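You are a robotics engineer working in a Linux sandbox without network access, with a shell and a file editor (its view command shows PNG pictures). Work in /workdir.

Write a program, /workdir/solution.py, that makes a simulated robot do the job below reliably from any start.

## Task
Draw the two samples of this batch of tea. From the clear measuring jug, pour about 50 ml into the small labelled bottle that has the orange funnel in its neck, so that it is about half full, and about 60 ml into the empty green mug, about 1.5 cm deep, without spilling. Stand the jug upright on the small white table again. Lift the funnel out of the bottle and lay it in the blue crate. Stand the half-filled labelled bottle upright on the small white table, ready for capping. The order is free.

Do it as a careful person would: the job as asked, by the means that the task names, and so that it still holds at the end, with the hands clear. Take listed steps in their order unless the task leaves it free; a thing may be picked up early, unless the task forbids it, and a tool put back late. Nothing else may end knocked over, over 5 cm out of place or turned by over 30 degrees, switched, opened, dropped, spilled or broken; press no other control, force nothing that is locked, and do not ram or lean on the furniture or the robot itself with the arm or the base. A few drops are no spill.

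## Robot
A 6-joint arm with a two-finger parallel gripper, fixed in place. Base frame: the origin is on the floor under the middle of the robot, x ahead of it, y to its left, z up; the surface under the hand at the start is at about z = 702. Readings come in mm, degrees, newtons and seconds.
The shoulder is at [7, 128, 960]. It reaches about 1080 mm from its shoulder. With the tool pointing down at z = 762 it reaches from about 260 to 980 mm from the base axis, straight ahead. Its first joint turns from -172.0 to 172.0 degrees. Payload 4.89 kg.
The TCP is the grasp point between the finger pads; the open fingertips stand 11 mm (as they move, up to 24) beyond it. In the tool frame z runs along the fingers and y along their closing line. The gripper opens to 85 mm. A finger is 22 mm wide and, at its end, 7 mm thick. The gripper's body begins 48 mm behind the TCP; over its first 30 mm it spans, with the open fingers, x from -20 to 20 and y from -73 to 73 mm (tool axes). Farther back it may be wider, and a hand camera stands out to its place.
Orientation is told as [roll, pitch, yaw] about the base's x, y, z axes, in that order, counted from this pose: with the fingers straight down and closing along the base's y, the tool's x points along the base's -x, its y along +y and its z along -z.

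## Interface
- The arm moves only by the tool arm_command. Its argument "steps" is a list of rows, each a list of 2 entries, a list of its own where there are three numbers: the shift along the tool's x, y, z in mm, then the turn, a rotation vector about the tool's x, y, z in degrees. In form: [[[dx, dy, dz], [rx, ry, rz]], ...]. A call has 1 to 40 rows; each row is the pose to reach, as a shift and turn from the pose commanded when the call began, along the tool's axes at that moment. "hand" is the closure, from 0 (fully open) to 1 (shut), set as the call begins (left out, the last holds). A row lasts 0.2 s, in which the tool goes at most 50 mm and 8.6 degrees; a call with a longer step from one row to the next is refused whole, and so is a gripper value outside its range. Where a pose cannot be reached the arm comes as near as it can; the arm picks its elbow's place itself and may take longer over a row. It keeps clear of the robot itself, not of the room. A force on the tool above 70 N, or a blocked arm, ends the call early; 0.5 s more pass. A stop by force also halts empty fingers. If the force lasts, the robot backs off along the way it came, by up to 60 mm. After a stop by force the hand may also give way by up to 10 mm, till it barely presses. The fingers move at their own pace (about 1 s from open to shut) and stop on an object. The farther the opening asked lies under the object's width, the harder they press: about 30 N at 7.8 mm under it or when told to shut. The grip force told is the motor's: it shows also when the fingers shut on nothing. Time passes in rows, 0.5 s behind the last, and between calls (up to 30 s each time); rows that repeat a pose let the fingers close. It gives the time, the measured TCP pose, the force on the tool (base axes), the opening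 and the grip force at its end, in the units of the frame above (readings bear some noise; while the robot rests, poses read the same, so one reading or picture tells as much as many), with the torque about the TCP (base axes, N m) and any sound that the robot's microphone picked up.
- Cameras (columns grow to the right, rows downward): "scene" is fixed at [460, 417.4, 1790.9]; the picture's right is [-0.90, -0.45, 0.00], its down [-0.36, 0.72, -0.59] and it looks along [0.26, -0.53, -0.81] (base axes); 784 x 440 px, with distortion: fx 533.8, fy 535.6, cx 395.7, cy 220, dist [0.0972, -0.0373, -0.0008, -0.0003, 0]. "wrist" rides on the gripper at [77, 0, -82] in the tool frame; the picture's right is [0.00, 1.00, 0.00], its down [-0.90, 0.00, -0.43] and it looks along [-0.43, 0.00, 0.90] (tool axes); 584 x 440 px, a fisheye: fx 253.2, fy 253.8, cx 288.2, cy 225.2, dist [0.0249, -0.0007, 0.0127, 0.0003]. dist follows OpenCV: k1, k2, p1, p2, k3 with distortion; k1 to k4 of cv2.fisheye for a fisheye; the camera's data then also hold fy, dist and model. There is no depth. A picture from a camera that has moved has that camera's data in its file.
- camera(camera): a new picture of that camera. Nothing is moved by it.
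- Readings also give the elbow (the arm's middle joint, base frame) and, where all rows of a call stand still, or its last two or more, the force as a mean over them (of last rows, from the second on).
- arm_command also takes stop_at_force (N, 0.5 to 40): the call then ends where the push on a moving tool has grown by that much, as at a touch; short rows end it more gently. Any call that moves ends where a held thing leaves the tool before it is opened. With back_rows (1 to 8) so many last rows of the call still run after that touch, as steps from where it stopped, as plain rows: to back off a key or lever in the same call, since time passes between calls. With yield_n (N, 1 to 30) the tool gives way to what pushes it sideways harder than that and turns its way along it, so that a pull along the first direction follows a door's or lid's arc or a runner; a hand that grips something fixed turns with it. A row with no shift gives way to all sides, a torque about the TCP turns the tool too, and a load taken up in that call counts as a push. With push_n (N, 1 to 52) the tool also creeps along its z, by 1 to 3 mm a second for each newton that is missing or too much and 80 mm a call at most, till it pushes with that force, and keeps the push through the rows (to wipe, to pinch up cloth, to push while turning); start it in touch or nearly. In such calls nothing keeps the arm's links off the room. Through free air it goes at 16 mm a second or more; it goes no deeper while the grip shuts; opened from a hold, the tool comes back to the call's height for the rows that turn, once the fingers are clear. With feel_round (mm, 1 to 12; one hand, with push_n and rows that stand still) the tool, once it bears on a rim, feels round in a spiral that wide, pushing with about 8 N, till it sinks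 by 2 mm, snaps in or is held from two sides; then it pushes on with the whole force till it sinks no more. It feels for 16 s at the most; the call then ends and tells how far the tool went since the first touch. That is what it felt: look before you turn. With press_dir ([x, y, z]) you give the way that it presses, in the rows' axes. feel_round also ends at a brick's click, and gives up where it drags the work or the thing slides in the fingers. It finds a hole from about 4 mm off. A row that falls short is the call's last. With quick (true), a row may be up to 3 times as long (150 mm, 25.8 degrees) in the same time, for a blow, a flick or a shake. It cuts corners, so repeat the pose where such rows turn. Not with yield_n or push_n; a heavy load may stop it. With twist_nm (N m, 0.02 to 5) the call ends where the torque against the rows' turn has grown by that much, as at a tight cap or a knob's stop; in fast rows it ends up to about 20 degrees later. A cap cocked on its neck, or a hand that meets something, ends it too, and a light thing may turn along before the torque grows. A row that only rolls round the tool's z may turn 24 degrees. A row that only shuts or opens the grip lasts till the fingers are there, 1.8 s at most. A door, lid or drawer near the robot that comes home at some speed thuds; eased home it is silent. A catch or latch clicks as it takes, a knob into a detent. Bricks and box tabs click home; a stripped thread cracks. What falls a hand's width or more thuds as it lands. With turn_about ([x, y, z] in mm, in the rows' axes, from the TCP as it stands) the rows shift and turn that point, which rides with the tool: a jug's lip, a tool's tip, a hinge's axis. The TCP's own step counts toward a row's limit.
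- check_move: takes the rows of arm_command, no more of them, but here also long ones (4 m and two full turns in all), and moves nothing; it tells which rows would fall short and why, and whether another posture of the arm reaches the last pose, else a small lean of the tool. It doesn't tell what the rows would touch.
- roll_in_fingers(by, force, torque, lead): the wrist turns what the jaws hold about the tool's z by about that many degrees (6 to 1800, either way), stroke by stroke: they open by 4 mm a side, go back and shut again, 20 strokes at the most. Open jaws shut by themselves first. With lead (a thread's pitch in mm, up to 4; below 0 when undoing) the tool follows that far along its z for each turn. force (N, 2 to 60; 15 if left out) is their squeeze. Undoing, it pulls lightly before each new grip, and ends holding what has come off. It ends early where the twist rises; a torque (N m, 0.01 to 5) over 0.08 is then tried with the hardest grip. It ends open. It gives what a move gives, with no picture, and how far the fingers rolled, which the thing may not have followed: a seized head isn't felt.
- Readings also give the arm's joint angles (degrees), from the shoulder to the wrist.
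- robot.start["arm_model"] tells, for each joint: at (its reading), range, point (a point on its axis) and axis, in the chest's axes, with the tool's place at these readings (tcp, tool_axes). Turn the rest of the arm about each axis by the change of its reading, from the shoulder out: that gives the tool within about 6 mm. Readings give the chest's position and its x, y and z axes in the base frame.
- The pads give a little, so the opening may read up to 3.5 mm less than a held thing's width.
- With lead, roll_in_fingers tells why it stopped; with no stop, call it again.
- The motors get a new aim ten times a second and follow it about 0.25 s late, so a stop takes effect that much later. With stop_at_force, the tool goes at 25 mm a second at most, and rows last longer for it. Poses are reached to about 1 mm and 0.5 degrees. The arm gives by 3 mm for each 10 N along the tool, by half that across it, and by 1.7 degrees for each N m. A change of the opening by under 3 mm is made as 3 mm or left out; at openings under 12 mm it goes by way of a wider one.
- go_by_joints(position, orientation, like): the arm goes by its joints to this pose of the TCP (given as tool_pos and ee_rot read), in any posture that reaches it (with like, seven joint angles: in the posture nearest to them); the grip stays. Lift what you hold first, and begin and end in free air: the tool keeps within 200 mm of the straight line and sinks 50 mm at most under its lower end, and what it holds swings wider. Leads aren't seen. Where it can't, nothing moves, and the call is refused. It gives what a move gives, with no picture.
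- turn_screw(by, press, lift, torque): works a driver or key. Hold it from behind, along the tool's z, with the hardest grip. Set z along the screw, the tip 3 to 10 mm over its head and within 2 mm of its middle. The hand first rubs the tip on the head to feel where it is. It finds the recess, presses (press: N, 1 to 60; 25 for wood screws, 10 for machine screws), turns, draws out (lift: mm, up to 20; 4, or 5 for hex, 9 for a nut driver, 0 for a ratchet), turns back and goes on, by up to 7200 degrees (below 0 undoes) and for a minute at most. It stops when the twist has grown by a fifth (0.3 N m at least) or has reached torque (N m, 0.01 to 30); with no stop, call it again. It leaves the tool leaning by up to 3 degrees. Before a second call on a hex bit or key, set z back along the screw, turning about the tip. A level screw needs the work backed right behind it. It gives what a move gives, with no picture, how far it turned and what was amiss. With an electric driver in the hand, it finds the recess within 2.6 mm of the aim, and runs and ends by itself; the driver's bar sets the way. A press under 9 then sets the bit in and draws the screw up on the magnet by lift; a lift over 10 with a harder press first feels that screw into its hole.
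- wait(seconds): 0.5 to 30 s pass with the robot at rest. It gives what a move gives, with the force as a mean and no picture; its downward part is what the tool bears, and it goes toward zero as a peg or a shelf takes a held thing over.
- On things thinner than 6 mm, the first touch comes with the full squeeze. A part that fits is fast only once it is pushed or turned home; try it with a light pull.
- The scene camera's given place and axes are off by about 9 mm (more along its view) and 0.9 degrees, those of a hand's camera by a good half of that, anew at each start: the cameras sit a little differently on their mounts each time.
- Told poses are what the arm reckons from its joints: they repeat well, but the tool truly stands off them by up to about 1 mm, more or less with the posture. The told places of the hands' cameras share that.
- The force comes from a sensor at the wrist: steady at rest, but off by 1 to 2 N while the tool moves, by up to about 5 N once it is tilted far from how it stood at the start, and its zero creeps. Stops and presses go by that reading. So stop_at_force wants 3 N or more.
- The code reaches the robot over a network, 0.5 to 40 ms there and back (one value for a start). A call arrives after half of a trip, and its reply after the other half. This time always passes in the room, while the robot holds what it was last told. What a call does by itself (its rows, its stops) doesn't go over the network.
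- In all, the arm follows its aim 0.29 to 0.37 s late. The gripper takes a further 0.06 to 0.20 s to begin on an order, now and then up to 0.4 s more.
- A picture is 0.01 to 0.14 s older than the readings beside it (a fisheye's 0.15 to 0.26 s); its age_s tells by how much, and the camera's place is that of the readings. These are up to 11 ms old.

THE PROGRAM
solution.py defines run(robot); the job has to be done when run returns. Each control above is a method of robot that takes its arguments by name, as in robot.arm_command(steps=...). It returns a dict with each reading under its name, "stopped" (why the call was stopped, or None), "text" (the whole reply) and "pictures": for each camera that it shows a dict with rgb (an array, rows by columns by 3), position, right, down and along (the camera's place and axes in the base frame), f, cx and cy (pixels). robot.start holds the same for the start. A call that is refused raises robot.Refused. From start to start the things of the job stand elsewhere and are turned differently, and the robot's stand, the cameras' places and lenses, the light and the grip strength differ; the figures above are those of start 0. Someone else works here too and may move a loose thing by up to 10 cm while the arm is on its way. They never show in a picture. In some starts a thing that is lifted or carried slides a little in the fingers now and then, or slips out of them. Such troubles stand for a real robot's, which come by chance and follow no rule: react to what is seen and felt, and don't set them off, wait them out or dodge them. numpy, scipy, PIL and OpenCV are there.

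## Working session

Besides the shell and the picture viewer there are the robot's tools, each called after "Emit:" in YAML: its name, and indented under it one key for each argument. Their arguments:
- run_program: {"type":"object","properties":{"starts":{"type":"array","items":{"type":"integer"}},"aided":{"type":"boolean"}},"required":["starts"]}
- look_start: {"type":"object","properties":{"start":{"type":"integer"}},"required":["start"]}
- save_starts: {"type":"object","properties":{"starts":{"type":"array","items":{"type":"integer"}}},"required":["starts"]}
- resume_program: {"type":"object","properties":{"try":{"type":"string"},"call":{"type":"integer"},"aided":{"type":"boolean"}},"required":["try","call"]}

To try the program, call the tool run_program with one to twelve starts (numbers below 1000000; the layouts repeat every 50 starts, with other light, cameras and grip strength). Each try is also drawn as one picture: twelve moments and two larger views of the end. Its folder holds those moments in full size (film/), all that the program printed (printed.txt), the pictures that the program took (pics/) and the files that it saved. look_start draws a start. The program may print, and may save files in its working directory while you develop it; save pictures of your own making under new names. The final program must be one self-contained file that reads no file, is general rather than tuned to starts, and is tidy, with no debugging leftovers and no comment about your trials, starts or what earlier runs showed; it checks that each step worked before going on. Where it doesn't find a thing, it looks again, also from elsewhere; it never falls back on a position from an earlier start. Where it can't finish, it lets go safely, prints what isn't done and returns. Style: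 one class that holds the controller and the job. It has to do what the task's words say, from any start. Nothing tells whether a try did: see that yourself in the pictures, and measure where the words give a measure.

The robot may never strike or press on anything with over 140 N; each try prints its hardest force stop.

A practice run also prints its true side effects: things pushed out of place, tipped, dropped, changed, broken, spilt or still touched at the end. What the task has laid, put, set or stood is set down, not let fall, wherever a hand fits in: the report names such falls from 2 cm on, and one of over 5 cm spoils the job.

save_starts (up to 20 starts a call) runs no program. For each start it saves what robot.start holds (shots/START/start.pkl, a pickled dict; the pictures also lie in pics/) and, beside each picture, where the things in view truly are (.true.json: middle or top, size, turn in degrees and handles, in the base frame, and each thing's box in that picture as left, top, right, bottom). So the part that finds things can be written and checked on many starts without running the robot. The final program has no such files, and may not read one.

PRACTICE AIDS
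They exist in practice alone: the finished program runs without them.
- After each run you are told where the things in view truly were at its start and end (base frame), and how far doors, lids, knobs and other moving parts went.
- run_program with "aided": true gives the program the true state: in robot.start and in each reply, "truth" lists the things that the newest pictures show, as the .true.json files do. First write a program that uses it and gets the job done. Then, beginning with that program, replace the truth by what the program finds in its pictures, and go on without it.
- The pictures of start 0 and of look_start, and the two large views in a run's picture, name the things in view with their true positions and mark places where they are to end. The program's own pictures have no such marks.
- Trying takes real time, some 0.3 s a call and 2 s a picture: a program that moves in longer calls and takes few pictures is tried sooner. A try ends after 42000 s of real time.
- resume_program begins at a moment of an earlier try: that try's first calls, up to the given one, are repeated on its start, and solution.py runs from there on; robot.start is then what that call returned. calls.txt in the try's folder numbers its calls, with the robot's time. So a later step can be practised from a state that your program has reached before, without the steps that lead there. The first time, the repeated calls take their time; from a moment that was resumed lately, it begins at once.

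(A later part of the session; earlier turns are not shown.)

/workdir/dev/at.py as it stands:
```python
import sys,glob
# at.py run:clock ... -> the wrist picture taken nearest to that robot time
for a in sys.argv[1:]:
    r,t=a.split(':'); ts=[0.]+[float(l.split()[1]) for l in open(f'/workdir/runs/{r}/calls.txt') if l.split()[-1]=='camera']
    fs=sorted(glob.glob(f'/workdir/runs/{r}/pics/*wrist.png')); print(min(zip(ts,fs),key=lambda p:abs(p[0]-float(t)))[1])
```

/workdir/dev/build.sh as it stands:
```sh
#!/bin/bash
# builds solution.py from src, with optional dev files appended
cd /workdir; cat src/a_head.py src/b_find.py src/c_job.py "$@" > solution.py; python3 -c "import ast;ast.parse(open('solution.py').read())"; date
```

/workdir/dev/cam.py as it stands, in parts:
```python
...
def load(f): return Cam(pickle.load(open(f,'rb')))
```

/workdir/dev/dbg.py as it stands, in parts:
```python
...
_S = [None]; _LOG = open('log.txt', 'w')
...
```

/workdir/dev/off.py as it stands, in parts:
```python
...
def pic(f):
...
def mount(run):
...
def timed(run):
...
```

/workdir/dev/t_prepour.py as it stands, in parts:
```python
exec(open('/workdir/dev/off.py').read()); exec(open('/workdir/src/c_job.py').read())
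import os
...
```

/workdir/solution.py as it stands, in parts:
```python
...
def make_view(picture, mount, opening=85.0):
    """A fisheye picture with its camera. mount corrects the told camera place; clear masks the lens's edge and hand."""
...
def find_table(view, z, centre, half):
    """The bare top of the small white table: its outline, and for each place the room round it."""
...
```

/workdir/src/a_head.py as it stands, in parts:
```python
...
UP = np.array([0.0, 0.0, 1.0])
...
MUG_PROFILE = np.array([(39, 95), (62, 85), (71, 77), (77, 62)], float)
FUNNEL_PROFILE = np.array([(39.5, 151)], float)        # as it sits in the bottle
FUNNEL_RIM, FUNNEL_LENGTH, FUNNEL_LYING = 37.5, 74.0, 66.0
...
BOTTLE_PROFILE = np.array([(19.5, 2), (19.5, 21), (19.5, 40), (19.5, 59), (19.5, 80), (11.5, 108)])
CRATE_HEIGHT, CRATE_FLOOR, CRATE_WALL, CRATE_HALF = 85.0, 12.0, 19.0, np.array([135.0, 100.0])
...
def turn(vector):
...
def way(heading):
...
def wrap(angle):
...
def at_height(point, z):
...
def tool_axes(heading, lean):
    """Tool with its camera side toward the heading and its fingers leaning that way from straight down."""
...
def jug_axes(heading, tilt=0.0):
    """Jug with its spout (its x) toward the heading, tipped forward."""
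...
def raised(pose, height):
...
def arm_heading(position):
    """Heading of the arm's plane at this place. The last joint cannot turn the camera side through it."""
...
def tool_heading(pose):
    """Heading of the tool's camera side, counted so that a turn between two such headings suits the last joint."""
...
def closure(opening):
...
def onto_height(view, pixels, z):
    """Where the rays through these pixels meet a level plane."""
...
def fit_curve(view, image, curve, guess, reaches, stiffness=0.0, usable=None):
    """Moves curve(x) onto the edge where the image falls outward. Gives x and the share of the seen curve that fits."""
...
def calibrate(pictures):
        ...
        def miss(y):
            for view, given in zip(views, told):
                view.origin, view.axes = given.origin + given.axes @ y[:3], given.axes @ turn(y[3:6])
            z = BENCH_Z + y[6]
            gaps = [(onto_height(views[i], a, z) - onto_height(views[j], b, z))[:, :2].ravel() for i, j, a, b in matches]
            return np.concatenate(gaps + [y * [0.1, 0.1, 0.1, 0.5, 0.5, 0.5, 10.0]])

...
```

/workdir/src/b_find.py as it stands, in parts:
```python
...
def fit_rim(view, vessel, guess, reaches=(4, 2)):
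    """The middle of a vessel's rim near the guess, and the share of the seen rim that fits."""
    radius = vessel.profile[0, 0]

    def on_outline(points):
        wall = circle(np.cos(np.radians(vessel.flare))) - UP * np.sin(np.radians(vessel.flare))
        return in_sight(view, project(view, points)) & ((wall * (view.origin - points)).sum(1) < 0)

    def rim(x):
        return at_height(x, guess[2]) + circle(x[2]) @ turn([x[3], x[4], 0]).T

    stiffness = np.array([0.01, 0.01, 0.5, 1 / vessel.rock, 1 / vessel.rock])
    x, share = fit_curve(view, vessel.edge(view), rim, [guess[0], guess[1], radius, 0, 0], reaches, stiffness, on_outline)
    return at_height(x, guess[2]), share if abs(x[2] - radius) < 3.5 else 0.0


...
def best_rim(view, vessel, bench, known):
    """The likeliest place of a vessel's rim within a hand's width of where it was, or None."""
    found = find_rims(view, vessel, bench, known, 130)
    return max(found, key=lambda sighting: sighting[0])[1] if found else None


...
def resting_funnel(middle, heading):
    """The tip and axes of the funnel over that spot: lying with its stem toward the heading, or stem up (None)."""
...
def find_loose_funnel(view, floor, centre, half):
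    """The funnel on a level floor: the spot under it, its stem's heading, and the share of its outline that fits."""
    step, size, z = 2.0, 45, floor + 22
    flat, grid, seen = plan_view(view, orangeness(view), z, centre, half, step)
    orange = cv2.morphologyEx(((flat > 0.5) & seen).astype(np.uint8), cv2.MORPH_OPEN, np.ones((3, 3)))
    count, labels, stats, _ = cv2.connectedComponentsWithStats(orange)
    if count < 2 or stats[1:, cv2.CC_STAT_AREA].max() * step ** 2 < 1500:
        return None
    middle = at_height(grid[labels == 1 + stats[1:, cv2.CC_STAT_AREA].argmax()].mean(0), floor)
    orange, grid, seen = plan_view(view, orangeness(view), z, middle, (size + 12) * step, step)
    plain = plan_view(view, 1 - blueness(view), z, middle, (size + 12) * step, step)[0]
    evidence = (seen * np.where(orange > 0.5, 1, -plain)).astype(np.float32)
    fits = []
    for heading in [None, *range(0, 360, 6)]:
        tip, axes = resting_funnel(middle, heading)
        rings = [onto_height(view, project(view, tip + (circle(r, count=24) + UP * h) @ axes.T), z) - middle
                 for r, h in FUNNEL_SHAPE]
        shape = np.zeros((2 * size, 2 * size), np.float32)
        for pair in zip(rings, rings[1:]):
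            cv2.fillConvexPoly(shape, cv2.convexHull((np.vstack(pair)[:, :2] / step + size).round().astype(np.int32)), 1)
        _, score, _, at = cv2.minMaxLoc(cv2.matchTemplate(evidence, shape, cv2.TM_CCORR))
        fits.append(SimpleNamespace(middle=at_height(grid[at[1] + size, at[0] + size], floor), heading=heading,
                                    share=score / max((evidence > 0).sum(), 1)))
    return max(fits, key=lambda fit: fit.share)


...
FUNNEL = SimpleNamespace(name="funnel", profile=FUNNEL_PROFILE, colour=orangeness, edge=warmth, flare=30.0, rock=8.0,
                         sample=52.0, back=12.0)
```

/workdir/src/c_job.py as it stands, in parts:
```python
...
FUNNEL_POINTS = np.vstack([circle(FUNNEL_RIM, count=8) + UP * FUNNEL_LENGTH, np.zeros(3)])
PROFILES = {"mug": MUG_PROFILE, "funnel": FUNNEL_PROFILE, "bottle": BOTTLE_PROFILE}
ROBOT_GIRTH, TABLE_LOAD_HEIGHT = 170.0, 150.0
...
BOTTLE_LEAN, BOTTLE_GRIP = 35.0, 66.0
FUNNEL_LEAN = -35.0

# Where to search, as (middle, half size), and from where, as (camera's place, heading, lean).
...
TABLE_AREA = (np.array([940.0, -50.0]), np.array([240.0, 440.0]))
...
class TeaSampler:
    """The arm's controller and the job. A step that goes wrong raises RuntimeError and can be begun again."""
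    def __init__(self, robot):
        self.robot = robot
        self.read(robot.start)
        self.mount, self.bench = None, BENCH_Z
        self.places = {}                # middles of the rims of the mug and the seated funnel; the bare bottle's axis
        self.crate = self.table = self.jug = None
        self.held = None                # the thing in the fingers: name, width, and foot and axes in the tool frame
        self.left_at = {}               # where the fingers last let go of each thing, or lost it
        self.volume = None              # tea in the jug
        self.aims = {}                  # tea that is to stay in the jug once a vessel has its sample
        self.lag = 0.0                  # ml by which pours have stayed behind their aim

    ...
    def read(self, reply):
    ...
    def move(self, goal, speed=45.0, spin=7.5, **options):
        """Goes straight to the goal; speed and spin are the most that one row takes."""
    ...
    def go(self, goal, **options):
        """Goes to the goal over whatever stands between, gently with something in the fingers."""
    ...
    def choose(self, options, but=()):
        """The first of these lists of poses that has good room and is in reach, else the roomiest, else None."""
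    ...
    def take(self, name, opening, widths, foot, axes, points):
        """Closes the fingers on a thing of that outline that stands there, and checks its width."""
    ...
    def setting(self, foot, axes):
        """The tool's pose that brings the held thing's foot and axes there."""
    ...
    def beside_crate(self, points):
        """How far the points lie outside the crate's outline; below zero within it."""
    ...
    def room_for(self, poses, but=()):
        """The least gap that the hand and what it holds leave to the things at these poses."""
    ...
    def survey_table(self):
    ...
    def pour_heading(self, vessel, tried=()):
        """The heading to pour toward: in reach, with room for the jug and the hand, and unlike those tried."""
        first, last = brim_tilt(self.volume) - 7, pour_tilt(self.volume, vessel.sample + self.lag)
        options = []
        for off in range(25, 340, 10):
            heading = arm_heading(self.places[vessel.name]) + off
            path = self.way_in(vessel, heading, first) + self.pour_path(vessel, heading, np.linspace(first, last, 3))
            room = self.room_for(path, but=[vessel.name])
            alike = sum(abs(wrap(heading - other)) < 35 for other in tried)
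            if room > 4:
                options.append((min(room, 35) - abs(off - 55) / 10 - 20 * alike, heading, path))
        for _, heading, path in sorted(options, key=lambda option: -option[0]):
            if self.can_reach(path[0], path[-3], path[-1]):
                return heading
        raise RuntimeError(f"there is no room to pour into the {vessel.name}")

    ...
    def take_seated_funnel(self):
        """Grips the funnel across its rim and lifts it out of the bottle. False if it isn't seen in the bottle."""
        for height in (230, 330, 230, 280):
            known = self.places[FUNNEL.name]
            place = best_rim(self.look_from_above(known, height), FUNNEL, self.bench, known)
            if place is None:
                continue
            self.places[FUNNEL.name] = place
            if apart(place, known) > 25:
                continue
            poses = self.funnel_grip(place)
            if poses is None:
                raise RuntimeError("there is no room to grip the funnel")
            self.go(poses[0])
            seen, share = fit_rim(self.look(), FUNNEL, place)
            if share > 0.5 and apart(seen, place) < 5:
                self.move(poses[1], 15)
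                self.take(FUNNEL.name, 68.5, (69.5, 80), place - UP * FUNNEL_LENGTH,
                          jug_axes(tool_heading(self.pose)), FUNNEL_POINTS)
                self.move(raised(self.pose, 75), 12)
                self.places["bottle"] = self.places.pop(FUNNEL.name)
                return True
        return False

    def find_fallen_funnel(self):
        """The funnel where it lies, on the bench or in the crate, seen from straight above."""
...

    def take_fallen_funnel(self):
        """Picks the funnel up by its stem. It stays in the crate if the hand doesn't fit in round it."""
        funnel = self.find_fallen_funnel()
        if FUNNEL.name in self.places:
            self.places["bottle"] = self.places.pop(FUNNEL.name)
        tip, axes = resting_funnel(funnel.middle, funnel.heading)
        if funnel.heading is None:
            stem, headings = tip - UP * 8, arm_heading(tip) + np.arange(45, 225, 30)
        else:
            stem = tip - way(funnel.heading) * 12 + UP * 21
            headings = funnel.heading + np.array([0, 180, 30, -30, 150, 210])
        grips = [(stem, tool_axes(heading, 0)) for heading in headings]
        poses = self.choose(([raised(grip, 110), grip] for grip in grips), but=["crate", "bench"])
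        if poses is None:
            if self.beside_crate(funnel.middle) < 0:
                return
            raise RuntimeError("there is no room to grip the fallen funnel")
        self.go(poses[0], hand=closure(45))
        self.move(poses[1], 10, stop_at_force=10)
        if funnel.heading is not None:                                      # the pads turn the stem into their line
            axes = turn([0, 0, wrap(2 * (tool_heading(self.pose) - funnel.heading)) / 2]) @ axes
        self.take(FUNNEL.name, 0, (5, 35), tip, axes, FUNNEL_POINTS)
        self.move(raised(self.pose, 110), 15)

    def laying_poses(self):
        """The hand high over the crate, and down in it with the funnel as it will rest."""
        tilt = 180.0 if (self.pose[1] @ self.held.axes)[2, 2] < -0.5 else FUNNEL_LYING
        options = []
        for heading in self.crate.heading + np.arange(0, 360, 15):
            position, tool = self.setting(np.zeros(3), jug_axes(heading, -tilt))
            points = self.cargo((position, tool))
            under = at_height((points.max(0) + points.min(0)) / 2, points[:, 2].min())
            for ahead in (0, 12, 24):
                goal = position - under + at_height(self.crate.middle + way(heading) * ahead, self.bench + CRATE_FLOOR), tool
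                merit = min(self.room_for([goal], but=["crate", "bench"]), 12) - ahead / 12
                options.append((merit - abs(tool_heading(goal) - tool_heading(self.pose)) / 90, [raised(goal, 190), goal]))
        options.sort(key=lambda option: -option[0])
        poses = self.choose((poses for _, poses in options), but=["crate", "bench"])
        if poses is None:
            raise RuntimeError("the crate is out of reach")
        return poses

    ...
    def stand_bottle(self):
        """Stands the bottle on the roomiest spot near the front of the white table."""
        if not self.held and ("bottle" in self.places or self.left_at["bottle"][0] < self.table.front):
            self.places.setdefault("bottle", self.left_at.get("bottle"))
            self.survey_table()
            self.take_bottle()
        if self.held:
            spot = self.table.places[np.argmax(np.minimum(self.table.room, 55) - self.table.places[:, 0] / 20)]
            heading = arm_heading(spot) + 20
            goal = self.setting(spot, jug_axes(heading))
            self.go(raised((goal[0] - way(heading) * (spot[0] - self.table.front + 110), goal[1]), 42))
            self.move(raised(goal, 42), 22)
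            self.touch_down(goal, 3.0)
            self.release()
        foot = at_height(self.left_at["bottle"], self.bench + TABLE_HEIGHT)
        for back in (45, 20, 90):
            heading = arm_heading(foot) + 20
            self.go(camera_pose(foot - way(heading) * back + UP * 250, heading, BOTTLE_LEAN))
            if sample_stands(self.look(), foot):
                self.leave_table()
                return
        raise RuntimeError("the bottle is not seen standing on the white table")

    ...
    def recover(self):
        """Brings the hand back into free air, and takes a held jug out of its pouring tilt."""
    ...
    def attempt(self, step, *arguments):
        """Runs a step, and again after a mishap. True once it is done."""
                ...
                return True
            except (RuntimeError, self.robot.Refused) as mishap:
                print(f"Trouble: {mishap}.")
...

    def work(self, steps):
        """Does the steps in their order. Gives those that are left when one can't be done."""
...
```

```bash
cd /workdir; sed -n '/DROP/,$p' runs/036_start27/log.txt | head -14 | cut -c1-150; echo; sed -n '/DROP/,$p' runs/036_start28/log.txt | cut -c1-150 | head -60
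```

```text
190.1 DROP [639.4  39.6 930. ]
191.7 recover [639.7  39.  800.3] 85.2 None
200.9   loose [660.6  66.1] None 62.3
205.7   loose [634.8  11. ] None 45.9
208.2   loose [657.7  51.4] None 46.4
211.7   loose [674.7  40.2] None 61.2
215.4   loose [621.3  20.2] None 45.3
217.8   loose [662.7  45.2] None 45.0
222.0   loose [668.9  63.3] None 60.6
226.4   loose [614.4  20.4] None 45.5
228.8   loose [665.3  48.9] None 44.7
232.8   loose [684.   24.9] 342 73.1
237.1   loose [623.9  32.9] 180 48.1
239.5   loose [660.2  45.2] None 45.4

192.2 DROP [ 641.7 -139.6  930. ]
193.8 recover [ 641.8 -139.1  880.2] 85.3 None
202.4   loose [605.3 -92.5] 288 86.8
207.5   loose [605.  -93.5] 288 90.7
209.4   loose [605.3 -93.7] 288 91.0
209.4 recover [ 592.7 -147.1  863.6] 85.3 None
219.6   loose [605.1 -92.7] 288 88.5
224.7   loose [605.1 -93.3] 288 91.5
226.6   loose [605.2 -93.8] 288 91.1
226.6 recover [ 592.6 -146.1  864.3] 85.3 None
236.7   loose [605.4 -92.8] 288 87.7
241.8   loose [605.1 -93.6] 288 90.8
243.7   loose [604.9 -93.4] 288 91.6
249.1 recover [ 616.7 -129.9  808.7] 45.2 stopped in row 6: the force on the tool changed by as much as was asked; the commanded pose now lies on the 
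258.7   loose [604.9 -92.9] 288 87.9
263.8   loose [604.8 -93.5] 288 90.4
265.8   loose [605.3 -93.3] 288 90.8
265.8 recover [ 591.4 -146.4  863.6] 85.3 None
278.8   bottle sight_bottle [569.7 -51.1 702. ]
282.2   bottle take_bottle [569.2 -51.6 702. ]
285.3   off [-0.1 -3.9  9.4] 2.5 None ['move', 'take_bottle', 'stand_bottle']
286.4 recover [569.  -55.5 777.3] 73.4 None
291.3   off [ -0.1   3.5 -11.8] 0.1 None ['_rc2', 'attempt', 'work']
300.8   bottle sight_bottle [570.2 -51.1 702. ]
304.3   bottle take_bottle [569.2 -51.1 702. ]
309.1 take bottle 37.7 21.3
325.0 down bottle [ 856.1 -235.9] 0.1 w 37.7
332.6   stands True
341.7   loose [603.5 -97.2] 294 86.0
346.8   loose [604.5 -98.3] 294 89.7
348.7   loose [604.6 -98.4] 294 89.7
348.7 recover [ 591.2 -151.2  863.3] 84.7 None
358.9   loose [603.9 -96.8] 294 85.0
364.0   loose [604.6 -98.2] 294 89.3
365.9   loose [604.5 -98.2] 294 90.1
365.9 recover [ 591.2 -151.1  863.5] 84.7 None
376.0   loose [603.8 -96.8] 294 85.0
381.1   loose [604.7 -98.5] 294 89.3
383.0   loose [604.3 -98.3] 294 90.0
383.0 recover [ 590.8 -152.   863.3] 84.7 None
393.2   loose [603.1 -96.1] 294 83.6
398.3   loose [604.6 -98.2] 294 89.7
400.2   loose [604.5 -98.1] 294 90.2
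400.2 recover [ 591.4 -152.3  863.4] 84.7 None
410.4   loose [603.8 -96.9] 294 85.0
415.5   loose [604.5 -98.4] 294 89.5
417.4   loose [604.5 -98.3] 294 90.1
417.4 recover [ 591.2 -151.1  864.7] 84.7 None
```

```bash
cd /workdir && python3 dev/show.py /tmp/a.png 1.0 3 - $(python3 dev/at.py 036_start27:200.9 036_start27:205.7 036_start27:208.2 036_start28:209.4 036_start28:304.3 036_start28:348.7)
```

```text
(no output)
```

View /tmp/a.png

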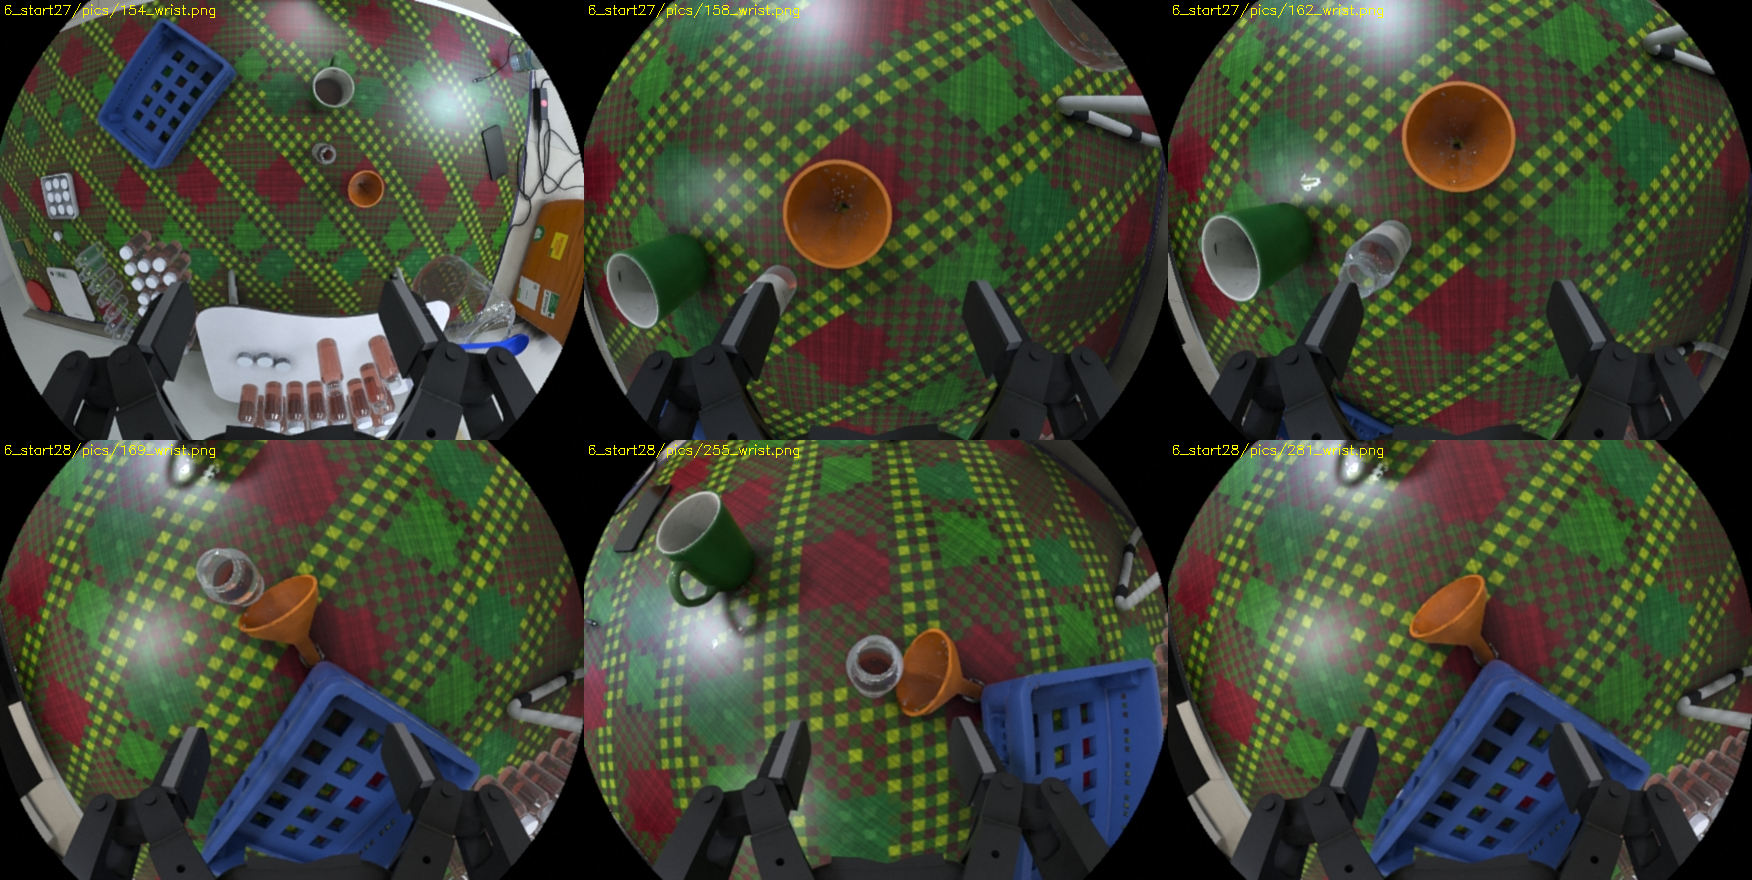

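```bash
cd /workdir && python3 - <<'EOF'
s=open('src/c_job.py').read()
a=s.index('    def take_fallen_funnel(self):'); b=s.index('    def laying_poses(self):')
s=s[:a]+'''    def take_fallen_funnel(self):
        """Picks the funnel up by its stem, else across its rim. It stays in the crate if the hand doesn't fit in."""
        funnel = self.find_fallen_funnel()
        if FUNNEL.name in self.places:
            self.places["bottle"] = self.places.pop(FUNNEL.name)
        self.places["fallen funnel"] = funnel.middle
        tip, axes = resting_funnel(funnel.middle, funnel.heading)
        rim = tip + axes[:, 2] * (FUNNEL_LENGTH - 2)
        if funnel.heading is None:
            grips = [(tip - UP * 8, tool_axes(arm_heading(tip) + off, 0)) for off in range(45, 225, 30)]
        else:
            stem = tip - way(funnel.heading) * 12 + UP * 21
            grips = [(stem, tool_axes(funnel.heading + off, 0)) for off in (0, 180, 30, -30, 150, 210)]
            grips += [(rim, tool_axes(funnel.heading + off, lean))
                      for off, lean in ((0, 0), (180, 0), (0, 30), (180, -30))]
        poses = self.choose(([raised(grip, 110), grip] for grip in grips), but=["fallen funnel", "crate", "bench"])
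        if poses is None:
            if self.beside_crate(funnel.middle) < 0:
                return
            raise RuntimeError("there is no room to grip the fallen funnel")
        before, opening, widths = (85, *FUNNEL_PINCH) if poses[1][0] is rim else (45, 0, (5, 35))
        self.go(poses[0], hand=closure(before))
        self.move(poses[1], 10, stop_at_force=10)
        if funnel.heading is not None:                                      # the pads turn the funnel into their line
            axes = turn([0, 0, wrap(2 * (tool_heading(self.pose) - funnel.heading)) / 2]) @ axes
        self.take(FUNNEL.name, opening, widths, tip, axes, FUNNEL_POINTS)
        del self.places["fallen funnel"]
        self.move(raised(self.pose, 110), 15)

'''+s[b:]
def sub(a,b):
    global s
    assert s.count(a)==1,(a,s.count(a)); s=s.replace(a,b)
sub('''                self.take(FUNNEL.name, 68.5, (69.5, 80), place - UP * FUNNEL_LENGTH,
                          jug_axes(tool_heading(self.pose)), FUNNEL_POINTS)''','''                self.take(FUNNEL.name, *FUNNEL_PINCH, place - UP * FUNNEL_LENGTH, jug_axes(tool_heading(self.pose)),
                          FUNNEL_POINTS)''')
sub('''FUNNEL_LEAN = -35.0
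''','''FUNNEL_LEAN, FUNNEL_PINCH = -35.0, (68.5, (69.5, 80.0))         # across its rim: the opening asked, the widths read
''')
sub('''PROFILES = {"mug": MUG_PROFILE, "funnel": FUNNEL_PROFILE, "bottle": BOTTLE_PROFILE}''','''PROFILES = {"mug": MUG_PROFILE, "funnel": FUNNEL_PROFILE, "bottle": BOTTLE_PROFILE,
            "fallen funnel": np.array([(40.0, 70.0)])}''')
open('src/c_job.py','w').write(s)
EOF
grep -n "" runs/036_start28/calls.txt | awk '$2>190 && $2<197' | head; head -3 runs/036_start28/calls.txt; grep "held" runs/036_start24/log.txt; ls runs | grep 017_ | head -3; cat runs/017_start1/printed.txt runs/017_start4/printed.txt; tail -12 runs/017_start1/log.txt | cut -c1-150;  tail -14 runs/017_start4/log.txt | cut -c1-150
```

```text
126:126 190.5 s arm_command
127:127 192.2 s arm_command
128:128 193.8 s arm_command
129:129 195.0 s arm_command
1 1.0 s wait
2 1.0 s camera
3 3.1 s arm_command
43.1   held [-1.6  0.8  6. ] [-0.2 -0.9 -0. ] 373.1
58.0   held [ 2.7 -0.2 -6.4] [-0.1  4.2 -0. ] 369.7
69.3   held [ 2.6 -0.1 -5.4] [0.1 4.7 0. ] 370.6
114.8   held [ 2.3 -0.9 -3.7] [-0.7  2.9 -0. ] 308.9
017_start1
017_start10
017_start11
Poured 62 ml into the mug.
Poured 54 ml into the funnel.
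Trouble: the funnel slipped out of the fingers.
The job is done.
Poured 62 ml into the mug.
Poured 52 ml into the funnel.
Trouble: the funnel slipped out of the fingers.
The job is done.
150.8   crate [ 525. -325.] 93.0
153.6   off [-0.  -0.4  0.4] 0.1 stopped in row 11: the held thing left the tool; the commanded pose is now the measured one ['move', 'lay_funnel', 'c
153.6 recover [ 499.  -325.2  770.6] 69.1 stopped in row 11: the held thing left the tool; the commanded pose is now the measured one
166.2   loose [ 509.3 -327.2] 18.7
172.3   loose [ 508.8 -317.9] 10.3
174.3   loose [ 508.6 -318.8] 10.6
175.4   loose [ 508.9 -319. ] 10.8
184.4   bottle sight_bottle [ 569.4 -100.9  702. ]
188.6   bottle take_bottle [ 568.9 -100.9  702. ]
193.7 take bottle 38.2 17.0
209.7 down bottle [ 854.  -282.5] -0.2 w 38.2
217.7   stands True
130.2   rim funnel [2.  0.2] 98
134.2 take funnel 71.3 7.5
143.0   crate [ 450. -350.] 105.0
146.5   off [ 0.5 -0.7  1. ] 0.5 stopped in row 11: the held thing left the tool; the commanded pose is now the measured one ['move', 'lay_funnel', 'c
146.5 recover [ 473.3 -346.3  770.4] 68.5 stopped in row 11: the held thing left the tool; the commanded pose is now the measured one
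156.5   loose [ 503.6 -362.8] None
162.4   loose [ 504.  -352.5] -169.3
164.4   loose [ 504.5 -353.5] -170.4
165.4   loose [ 504.3 -353.8] -170.9
174.3   bottle sight_bottle [570.7  -2.1 701.7]
177.7   bottle take_bottle [570.2  -1.6 701.7]
182.7 take bottle 36.9 17.7
197.7 down bottle [ 856.  -180.8] 2.8 w 36.9
205.6   stands True
```

```bash
cd /workdir && head -1 runs/036_start28/log.txt && cat > dev/x_res28.py <<'EOF'

def run(robot):
    s = TeaSampler(robot); _S[0] = s
    m = [l for l in ["MOUNT"]]
    s.mount = np.array(m[0].split(), float)
    s.places = {'mug': np.array([566., 180, 797]), 'bottle': np.array([570., -50, 853])}
    s.crate = SimpleNamespace(middle=np.array([598., -301, 787]), heading=44.)
    s.table = SimpleNamespace(front=810.)
    s.recover(); s.survey_table()
    t = [("lay", s.clear_funnel), ("stand", s.stand_bottle)]
    t = s.work(t)
    if len(t) == 2: t = s.work(t[::-1])
    print('left', [x[0] for x in t])
EOF
m=$(head -1 runs/036_start28/log.txt | sed 's/.*survey \[\([^]]*\)\].*/\1/'); sed -i "s/MOUNT/$m/" dev/x_res28.py; dev/build.sh dev/dbg.py dev/x_res28.py
```

```text
12.7 survey [-2.4 -5.5  2.4 -0.1  0.   1. ] 702.0 [565.9 178.6] [570.5 -50.5] [ 595. -300.] 45.0
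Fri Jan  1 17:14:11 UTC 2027
```

Emit:
resume_program:
  try: "036_start28"
  call: 128

```text
start 28: the program ran to its end; ended at 294 s after 61 calls; force stops 0; side effects: none; picture: runs/037_start28/film.png
truly, at the start (base frame, mm): measuring jug middle [907.0, 131.0, 1009.0], turned 10.0 degrees; labelled sample bottle middle [570.0, -50.0, 756.0], turned -90.0 degrees; tasting mug middle [550.0, 170.0, 749.0], turned -149.0 degrees; small orange funnel middle [570.0, -50.0, 815.0], turned -90.0 degrees; crate top [598.0, -301.0, 714.0], turned 44.0 degrees
truly, at the end (base frame, mm): measuring jug middle [909.0, 131.0, 1009.0], turned 11.0 degrees; labelled sample bottle middle [858.0, -232.0, 1003.0], turned -135.0 degrees; tasting mug middle [550.0, 170.0, 749.0], turned -149.0 degrees; white lap table top [965.0, -50.0, 949.0], turned -90.0 degrees; small orange funnel middle [613.0, -310.0, 735.0], turned -159.0 degrees; crate top [598.0, -301.0, 714.0], turned 44.0 degrees; white screw cap middle [927.0, -209.0, 956.0], turned -30.0 degrees; open tea bottle middle [890.0, -55.0, 1003.0], turned 50.0 degrees; white screw cap middle [927.0, -170.0, 956.0], turned 120.0 degrees; white screw cap middle [942.0, -136.0, 956.0], turned -90.0 degrees; white screw cap middle [1025.0, -157.0, 1053.0], turned 145.0 degrees; white screw cap middle [1038.0, -210.0, 1053.0], turned -168.0 degrees; white screw cap middle [1024.0, -112.0, 1053.0], turned 98.0 degrees; open tea bottle middle [892.0, 45.0, 1003.0], turned -20.0 degrees; small tea bottle middle [1025.0, -157.0, 1003.0], turned 145.0 degrees; white lap table middle [956.0, -51.0, 932.0], turned -90.0 degrees
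truly, parts that move: right table leg turns from 0 (shut) to 99 (open) degrees: -0 at the start, -0 to -0 on the way, -0 at the end; left table leg turns from 0 (shut) to 99 (open) degrees: -0 at the start, -0 to -0 on the way, -0 at the end
left []
```

```bash
cd /workdir && cat runs/037_start28/log.txt | cut -c1-150
```

```text
193.8 recover [ 641.9 -139.2  880.1] 85.3 None
211.9   loose [605.3 -93.2] 288 88.6
217.0   loose [603.2 -93.9] 288 91.2
218.9   loose [603. -94.] 288 91.1
228.4 take funnel 71.1 8.5
231.2   lay 75.0 25.4
235.6   crate [ 598. -301.] 42.0
235.6   lay 75.0 25.4
243.0 down funnel [ 599.7 -284.1] 0.8 w 71.1
250.6   loose [ 607.6 -297.6] 300 90.7
259.8   bottle sight_bottle [569.5 -51.  702. ]
263.3   bottle take_bottle [568.5 -51.  702. ]
268.8 take bottle 37.7 18.0
285.2 down bottle [ 856.4 -232.4] -0.1 w 37.7
292.7   stands True
```

View /workdir/runs/035_start4011/film.png

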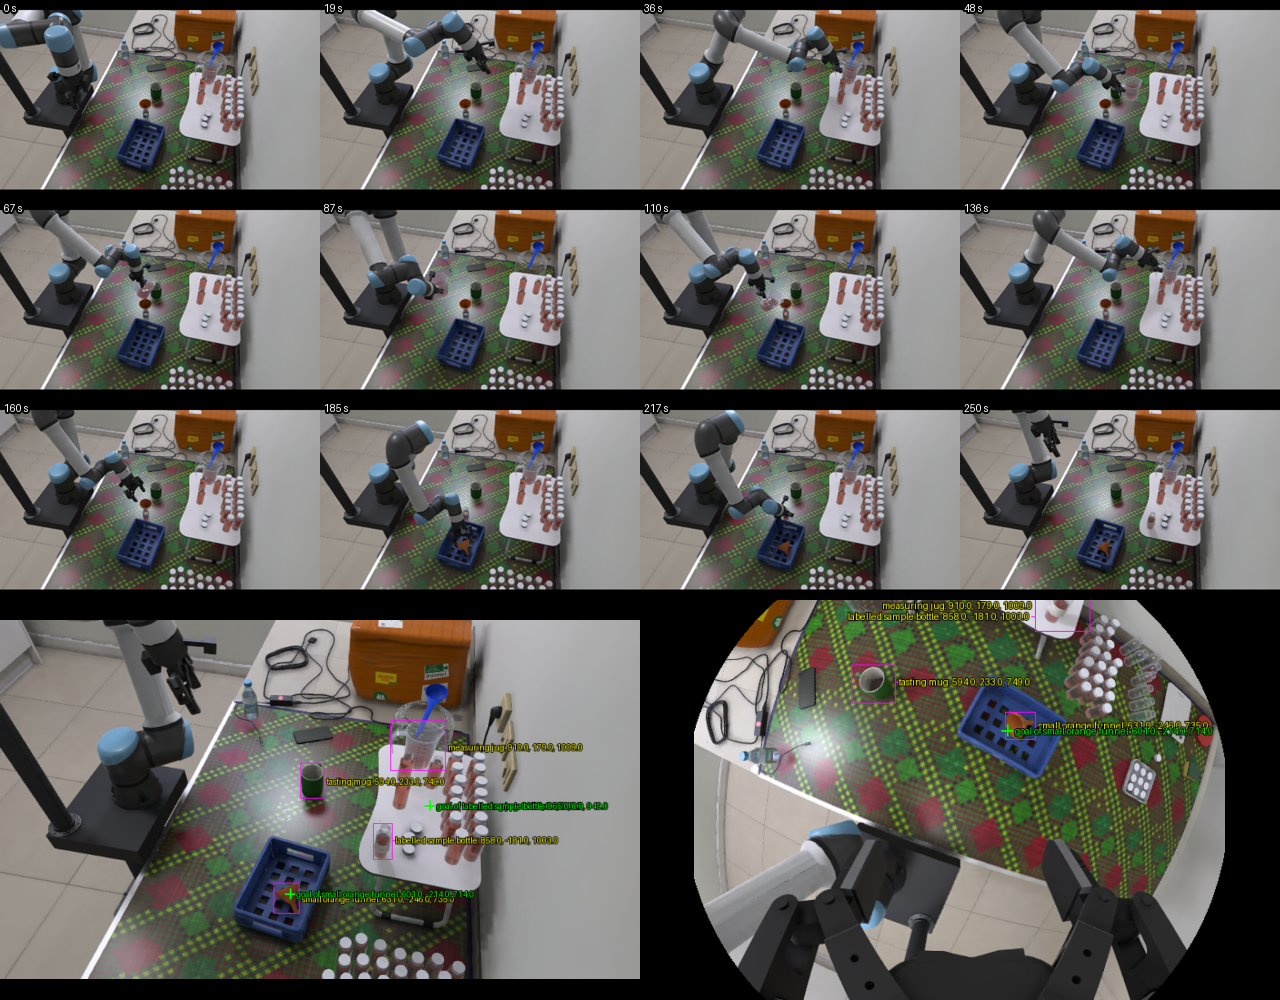

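```bash
cd /workdir && cat > dev/t_spot.py <<'EOF'
exec(open('/workdir/dev/off.py').read()); exec(open('/workdir/src/c_job.py').read())
import os
for d in sorted(glob.glob('/workdir/runs/035_*')):
    run=os.path.basename(d); m=mount(run); tp=timed(run)
    ts=[float(l.split()[0]) for l in open(d+'/log.txt') if 'sight_bottle' in l][0]
    f=[f for t,f in tp if t<ts-0.1][-1]
    T=find_table(make_view(pic(f),m),949.,*TABLE_AREA)
    true=[t for t in json.load(open(f'/workdir/shots/{int(run.split("start")[1])%50}/pics/000_scene.true.json'))['things' ] if 'labelled' in t['name']] if 0 else None
    a=np.argmax(np.minimum(T.room,55)-T.places[:,0]/20)
    out=[f'{T.places[a][:2]} {T.room[a]:.0f}']
    for e in (15,22):
        a=np.argmax(np.minimum(np.minimum(T.room,55),T.places[:,0]-T.front-e)-T.places[:,0]/20); out.append(f'{T.places[a][:2]} {T.room[a]:.0f}')
    print(run,T.front,*out,sep=' | ')
EOF
python3 dev/t_spot.py; dev/build.sh; awk 'length>120{print FILENAME": "FNR": "length}' src/*.py; python3 -m pyflakes solution.py 2>&1 | head; python3 - <<'EOF'
import ast,re
s=open('/workdir/solution.py').read(); t=ast.parse(s)
names=[n.name for n in ast.walk(t) if isinstance(n,ast.FunctionDef)]+[x.id for n in t.body if isinstance(n,ast.Assign) for tt in n.targets for x in ast.walk(tt) if isinstance(x,ast.Name)]
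print([n for n in names if len(re.findall(r'\b'+n+r'\b',s))<2])
EOF
```

```text
035_start1072 | 858.0 | [ 908. -236.] 50 | [ 920. -122.] 46 | [ 924. -120.] 43
035_start2014 | 856.0 | [ 904. -182.] 48 | [ 914. -194.] 43 | [ 918. -198.] 40
035_start2017 | 808.0 | [ 856. -232.] 49 | [ 866. -246.] 44 | [ 870. -250.] 40
035_start2034 | 808.0 | [ 856. -184.] 49 | [ 866. -196.] 44 | [ 870. -200.] 40
035_start3005 | 808.0 | [ 856. -182.] 48 | [ 866. -196.] 43 | [ 872. -198.] 40
035_start3006 | 808.0 | [ 854. -184.] 48 | [868. -70.] 45 | [872. -68.] 42
035_start4007 | 808.0 | [ 856. -234.] 49 | [ 866. -246.] 42 | [ 870. -250.] 40
035_start4011 | 806.0 | [ 856. -190.] 49 | [ 864. -196.] 44 | [ 870. -200.] 40
035_start4022 | 858.0 | [ 908. -230.] 51 | [ 918. -248.] 44 | [ 922. -250.] 42
035_start4032 | 808.0 | [ 856. -236.] 48 | [ 866. -246.] 43 | [ 870. -250.] 40
035_start4036 | 858.0 | [ 908. -286.] 50 | [ 920. -170.] 45 | [ 922. -174.] 42
035_start4038 | 808.0 | [ 856. -238.] 49 | [ 866. -248.] 44 | [ 872. -250.] 41
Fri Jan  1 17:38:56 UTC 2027
src/a_head.py: 376: 121
src/b_find.py: 17: 122
src/b_find.py: 237: 121
src/c_job.py: 578: 125
src/c_job.py: 580: 123
python3.13: No module named pyflakes
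['__init__']
```

```bash
cd /workdir && python3 - <<'EOF'
def sub(f,a,b):
    s=open(f).read(); assert s.count(a)==1,(f,a,s.count(a)); open(f,'w').write(s.replace(a,b))
A,B,C='src/a_head.py','src/b_find.py','src/c_job.py'
sub(A,'''            gaps = [(onto_height(views[i], a, z) - onto_height(views[j], b, z))[:, :2].ravel() for i, j, a, b in matches]
            return np.concatenate(gaps + [y * [0.1, 0.1, 0.1, 0.5, 0.5, 0.5, 10.0]])''','''            gaps = np.vstack([onto_height(views[i], a, z) - onto_height(views[j], b, z) for i, j, a, b in matches])
            return np.r_[gaps[:, :2].ravel(), y * [0.1, 0.1, 0.1, 0.5, 0.5, 0.5, 10.0]]''')
sub(B,'''    x, share = fit_curve(view, vessel.edge(view), rim, [guess[0], guess[1], radius, 0, 0], reaches, stiffness, on_outline)''',
'''    x, share = fit_curve(view, vessel.edge(view), rim, [*guess[:2], radius, 0, 0], reaches, stiffness, on_outline)''')
sub(B,'''            cv2.fillConvexPoly(shape, cv2.convexHull((np.vstack(pair)[:, :2] / step + size).round().astype(np.int32)), 1)''',
'''            corners = np.vstack(pair)[:, :2] / step + size
            cv2.fillConvexPoly(shape, cv2.convexHull(corners.round().astype(np.int32)), 1)''')
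sub(B,'''within a hand's width of where it was, or None."""''','''near where it was known to be, or None."""''')
sub(C,'''        options = []
        for heading in self.crate.heading + np.arange(0, 360, 15):''','''        floor, options = at_height(self.crate.middle, self.bench + CRATE_FLOOR), []
        for heading in self.crate.heading + np.arange(0, 360, 15):''')
sub(C,'''                goal = position - under + at_height(self.crate.middle + way(heading) * ahead, self.bench + CRATE_FLOOR), tool
                merit = min(self.room_for([goal], but=["crate", "bench"]), 12) - ahead / 12
                options.append((merit - abs(tool_heading(goal) - tool_heading(self.pose)) / 90, [raised(goal, 190), goal]))''',
'''                goal = position - under + floor + way(heading) * ahead, tool
                room = min(self.room_for([goal], but=["crate", "bench"]), 12)
                swivel = abs(tool_heading(goal) - tool_heading(self.pose))
                options.append((room - ahead / 12 - swivel / 90, [raised(goal, 190), goal]))''')
sub(C,'''            heading = arm_heading(spot) + 20
            goal = self.setting(spot''','''            spot = spot + [7, 0, 0]                                         # the edge deserves the wider berth
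            heading = arm_heading(spot) + 20
            goal = self.setting(spot''')
sub(C,'''except (RuntimeError, self.robot.Refused) as mishap''','''except (RuntimeError, ValueError, self.robot.Refused) as mishap''')
sub(C,'''# middles of the rims of the mug and the seated funnel; the bare bottle's axis''','''# what stands on the bench: a rim's middle, or a point on the thing's axis''')
EOF
dev/build.sh dev/dbg.py; awk 'length>120{print FILENAME": "FNR": "length}' src/*.py; grep -n "#" src/c_job.py | grep -v -- "-----" | cut -c1-150
```

```text
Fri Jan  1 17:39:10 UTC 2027
5:# Outlines for keeping clear: the hand and wrist in the tool frame, the things about their own feet.
19:# Grips: the lean of the fingers; how high the jug is lifted and how far it may swing; the TCP's height on the bottle.
22:FUNNEL_LEAN, FUNNEL_PINCH = -35.0, (68.5, (69.5, 80.0))         # across its rim: the opening asked, the widths read
24:# Where to search, as (middle, half size), and from where, as (camera's place, heading, lean).
42:        self.places = {}                # what stands on the bench: a rim's middle, or a point on the thing's axis
44:        self.held = None                # the thing in the fingers: name, width, and foot and axes in the tool frame
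45:        self.left_at = {}               # where the fingers last let go of each thing, or lost it
46:        self.volume = None              # tea in the jug
47:        self.aims = {}                  # tea that is to stay in the jug once a vessel has its sample
48:        self.lag = 0.0                  # ml by which pours have stayed behind their aim
326:        self.jug.foot[0] += np.clip(self.table.front + 75 - self.jug.foot[0], 0, 25)     # to go back well off the edge
362:        fall = 27 if lip[0] < self.table.front - 55 else 45         # the camera has to pass over the table's edge
563:        if funnel.heading is not None:                                      # the pads turn the funnel into their line
663:            spot = spot + [7, 0, 0]                                         # the edge deserves the wider berth
744:            tidying = self.work(tidying[::-1])                  # the bottle may be in the way of a fallen funnel
```

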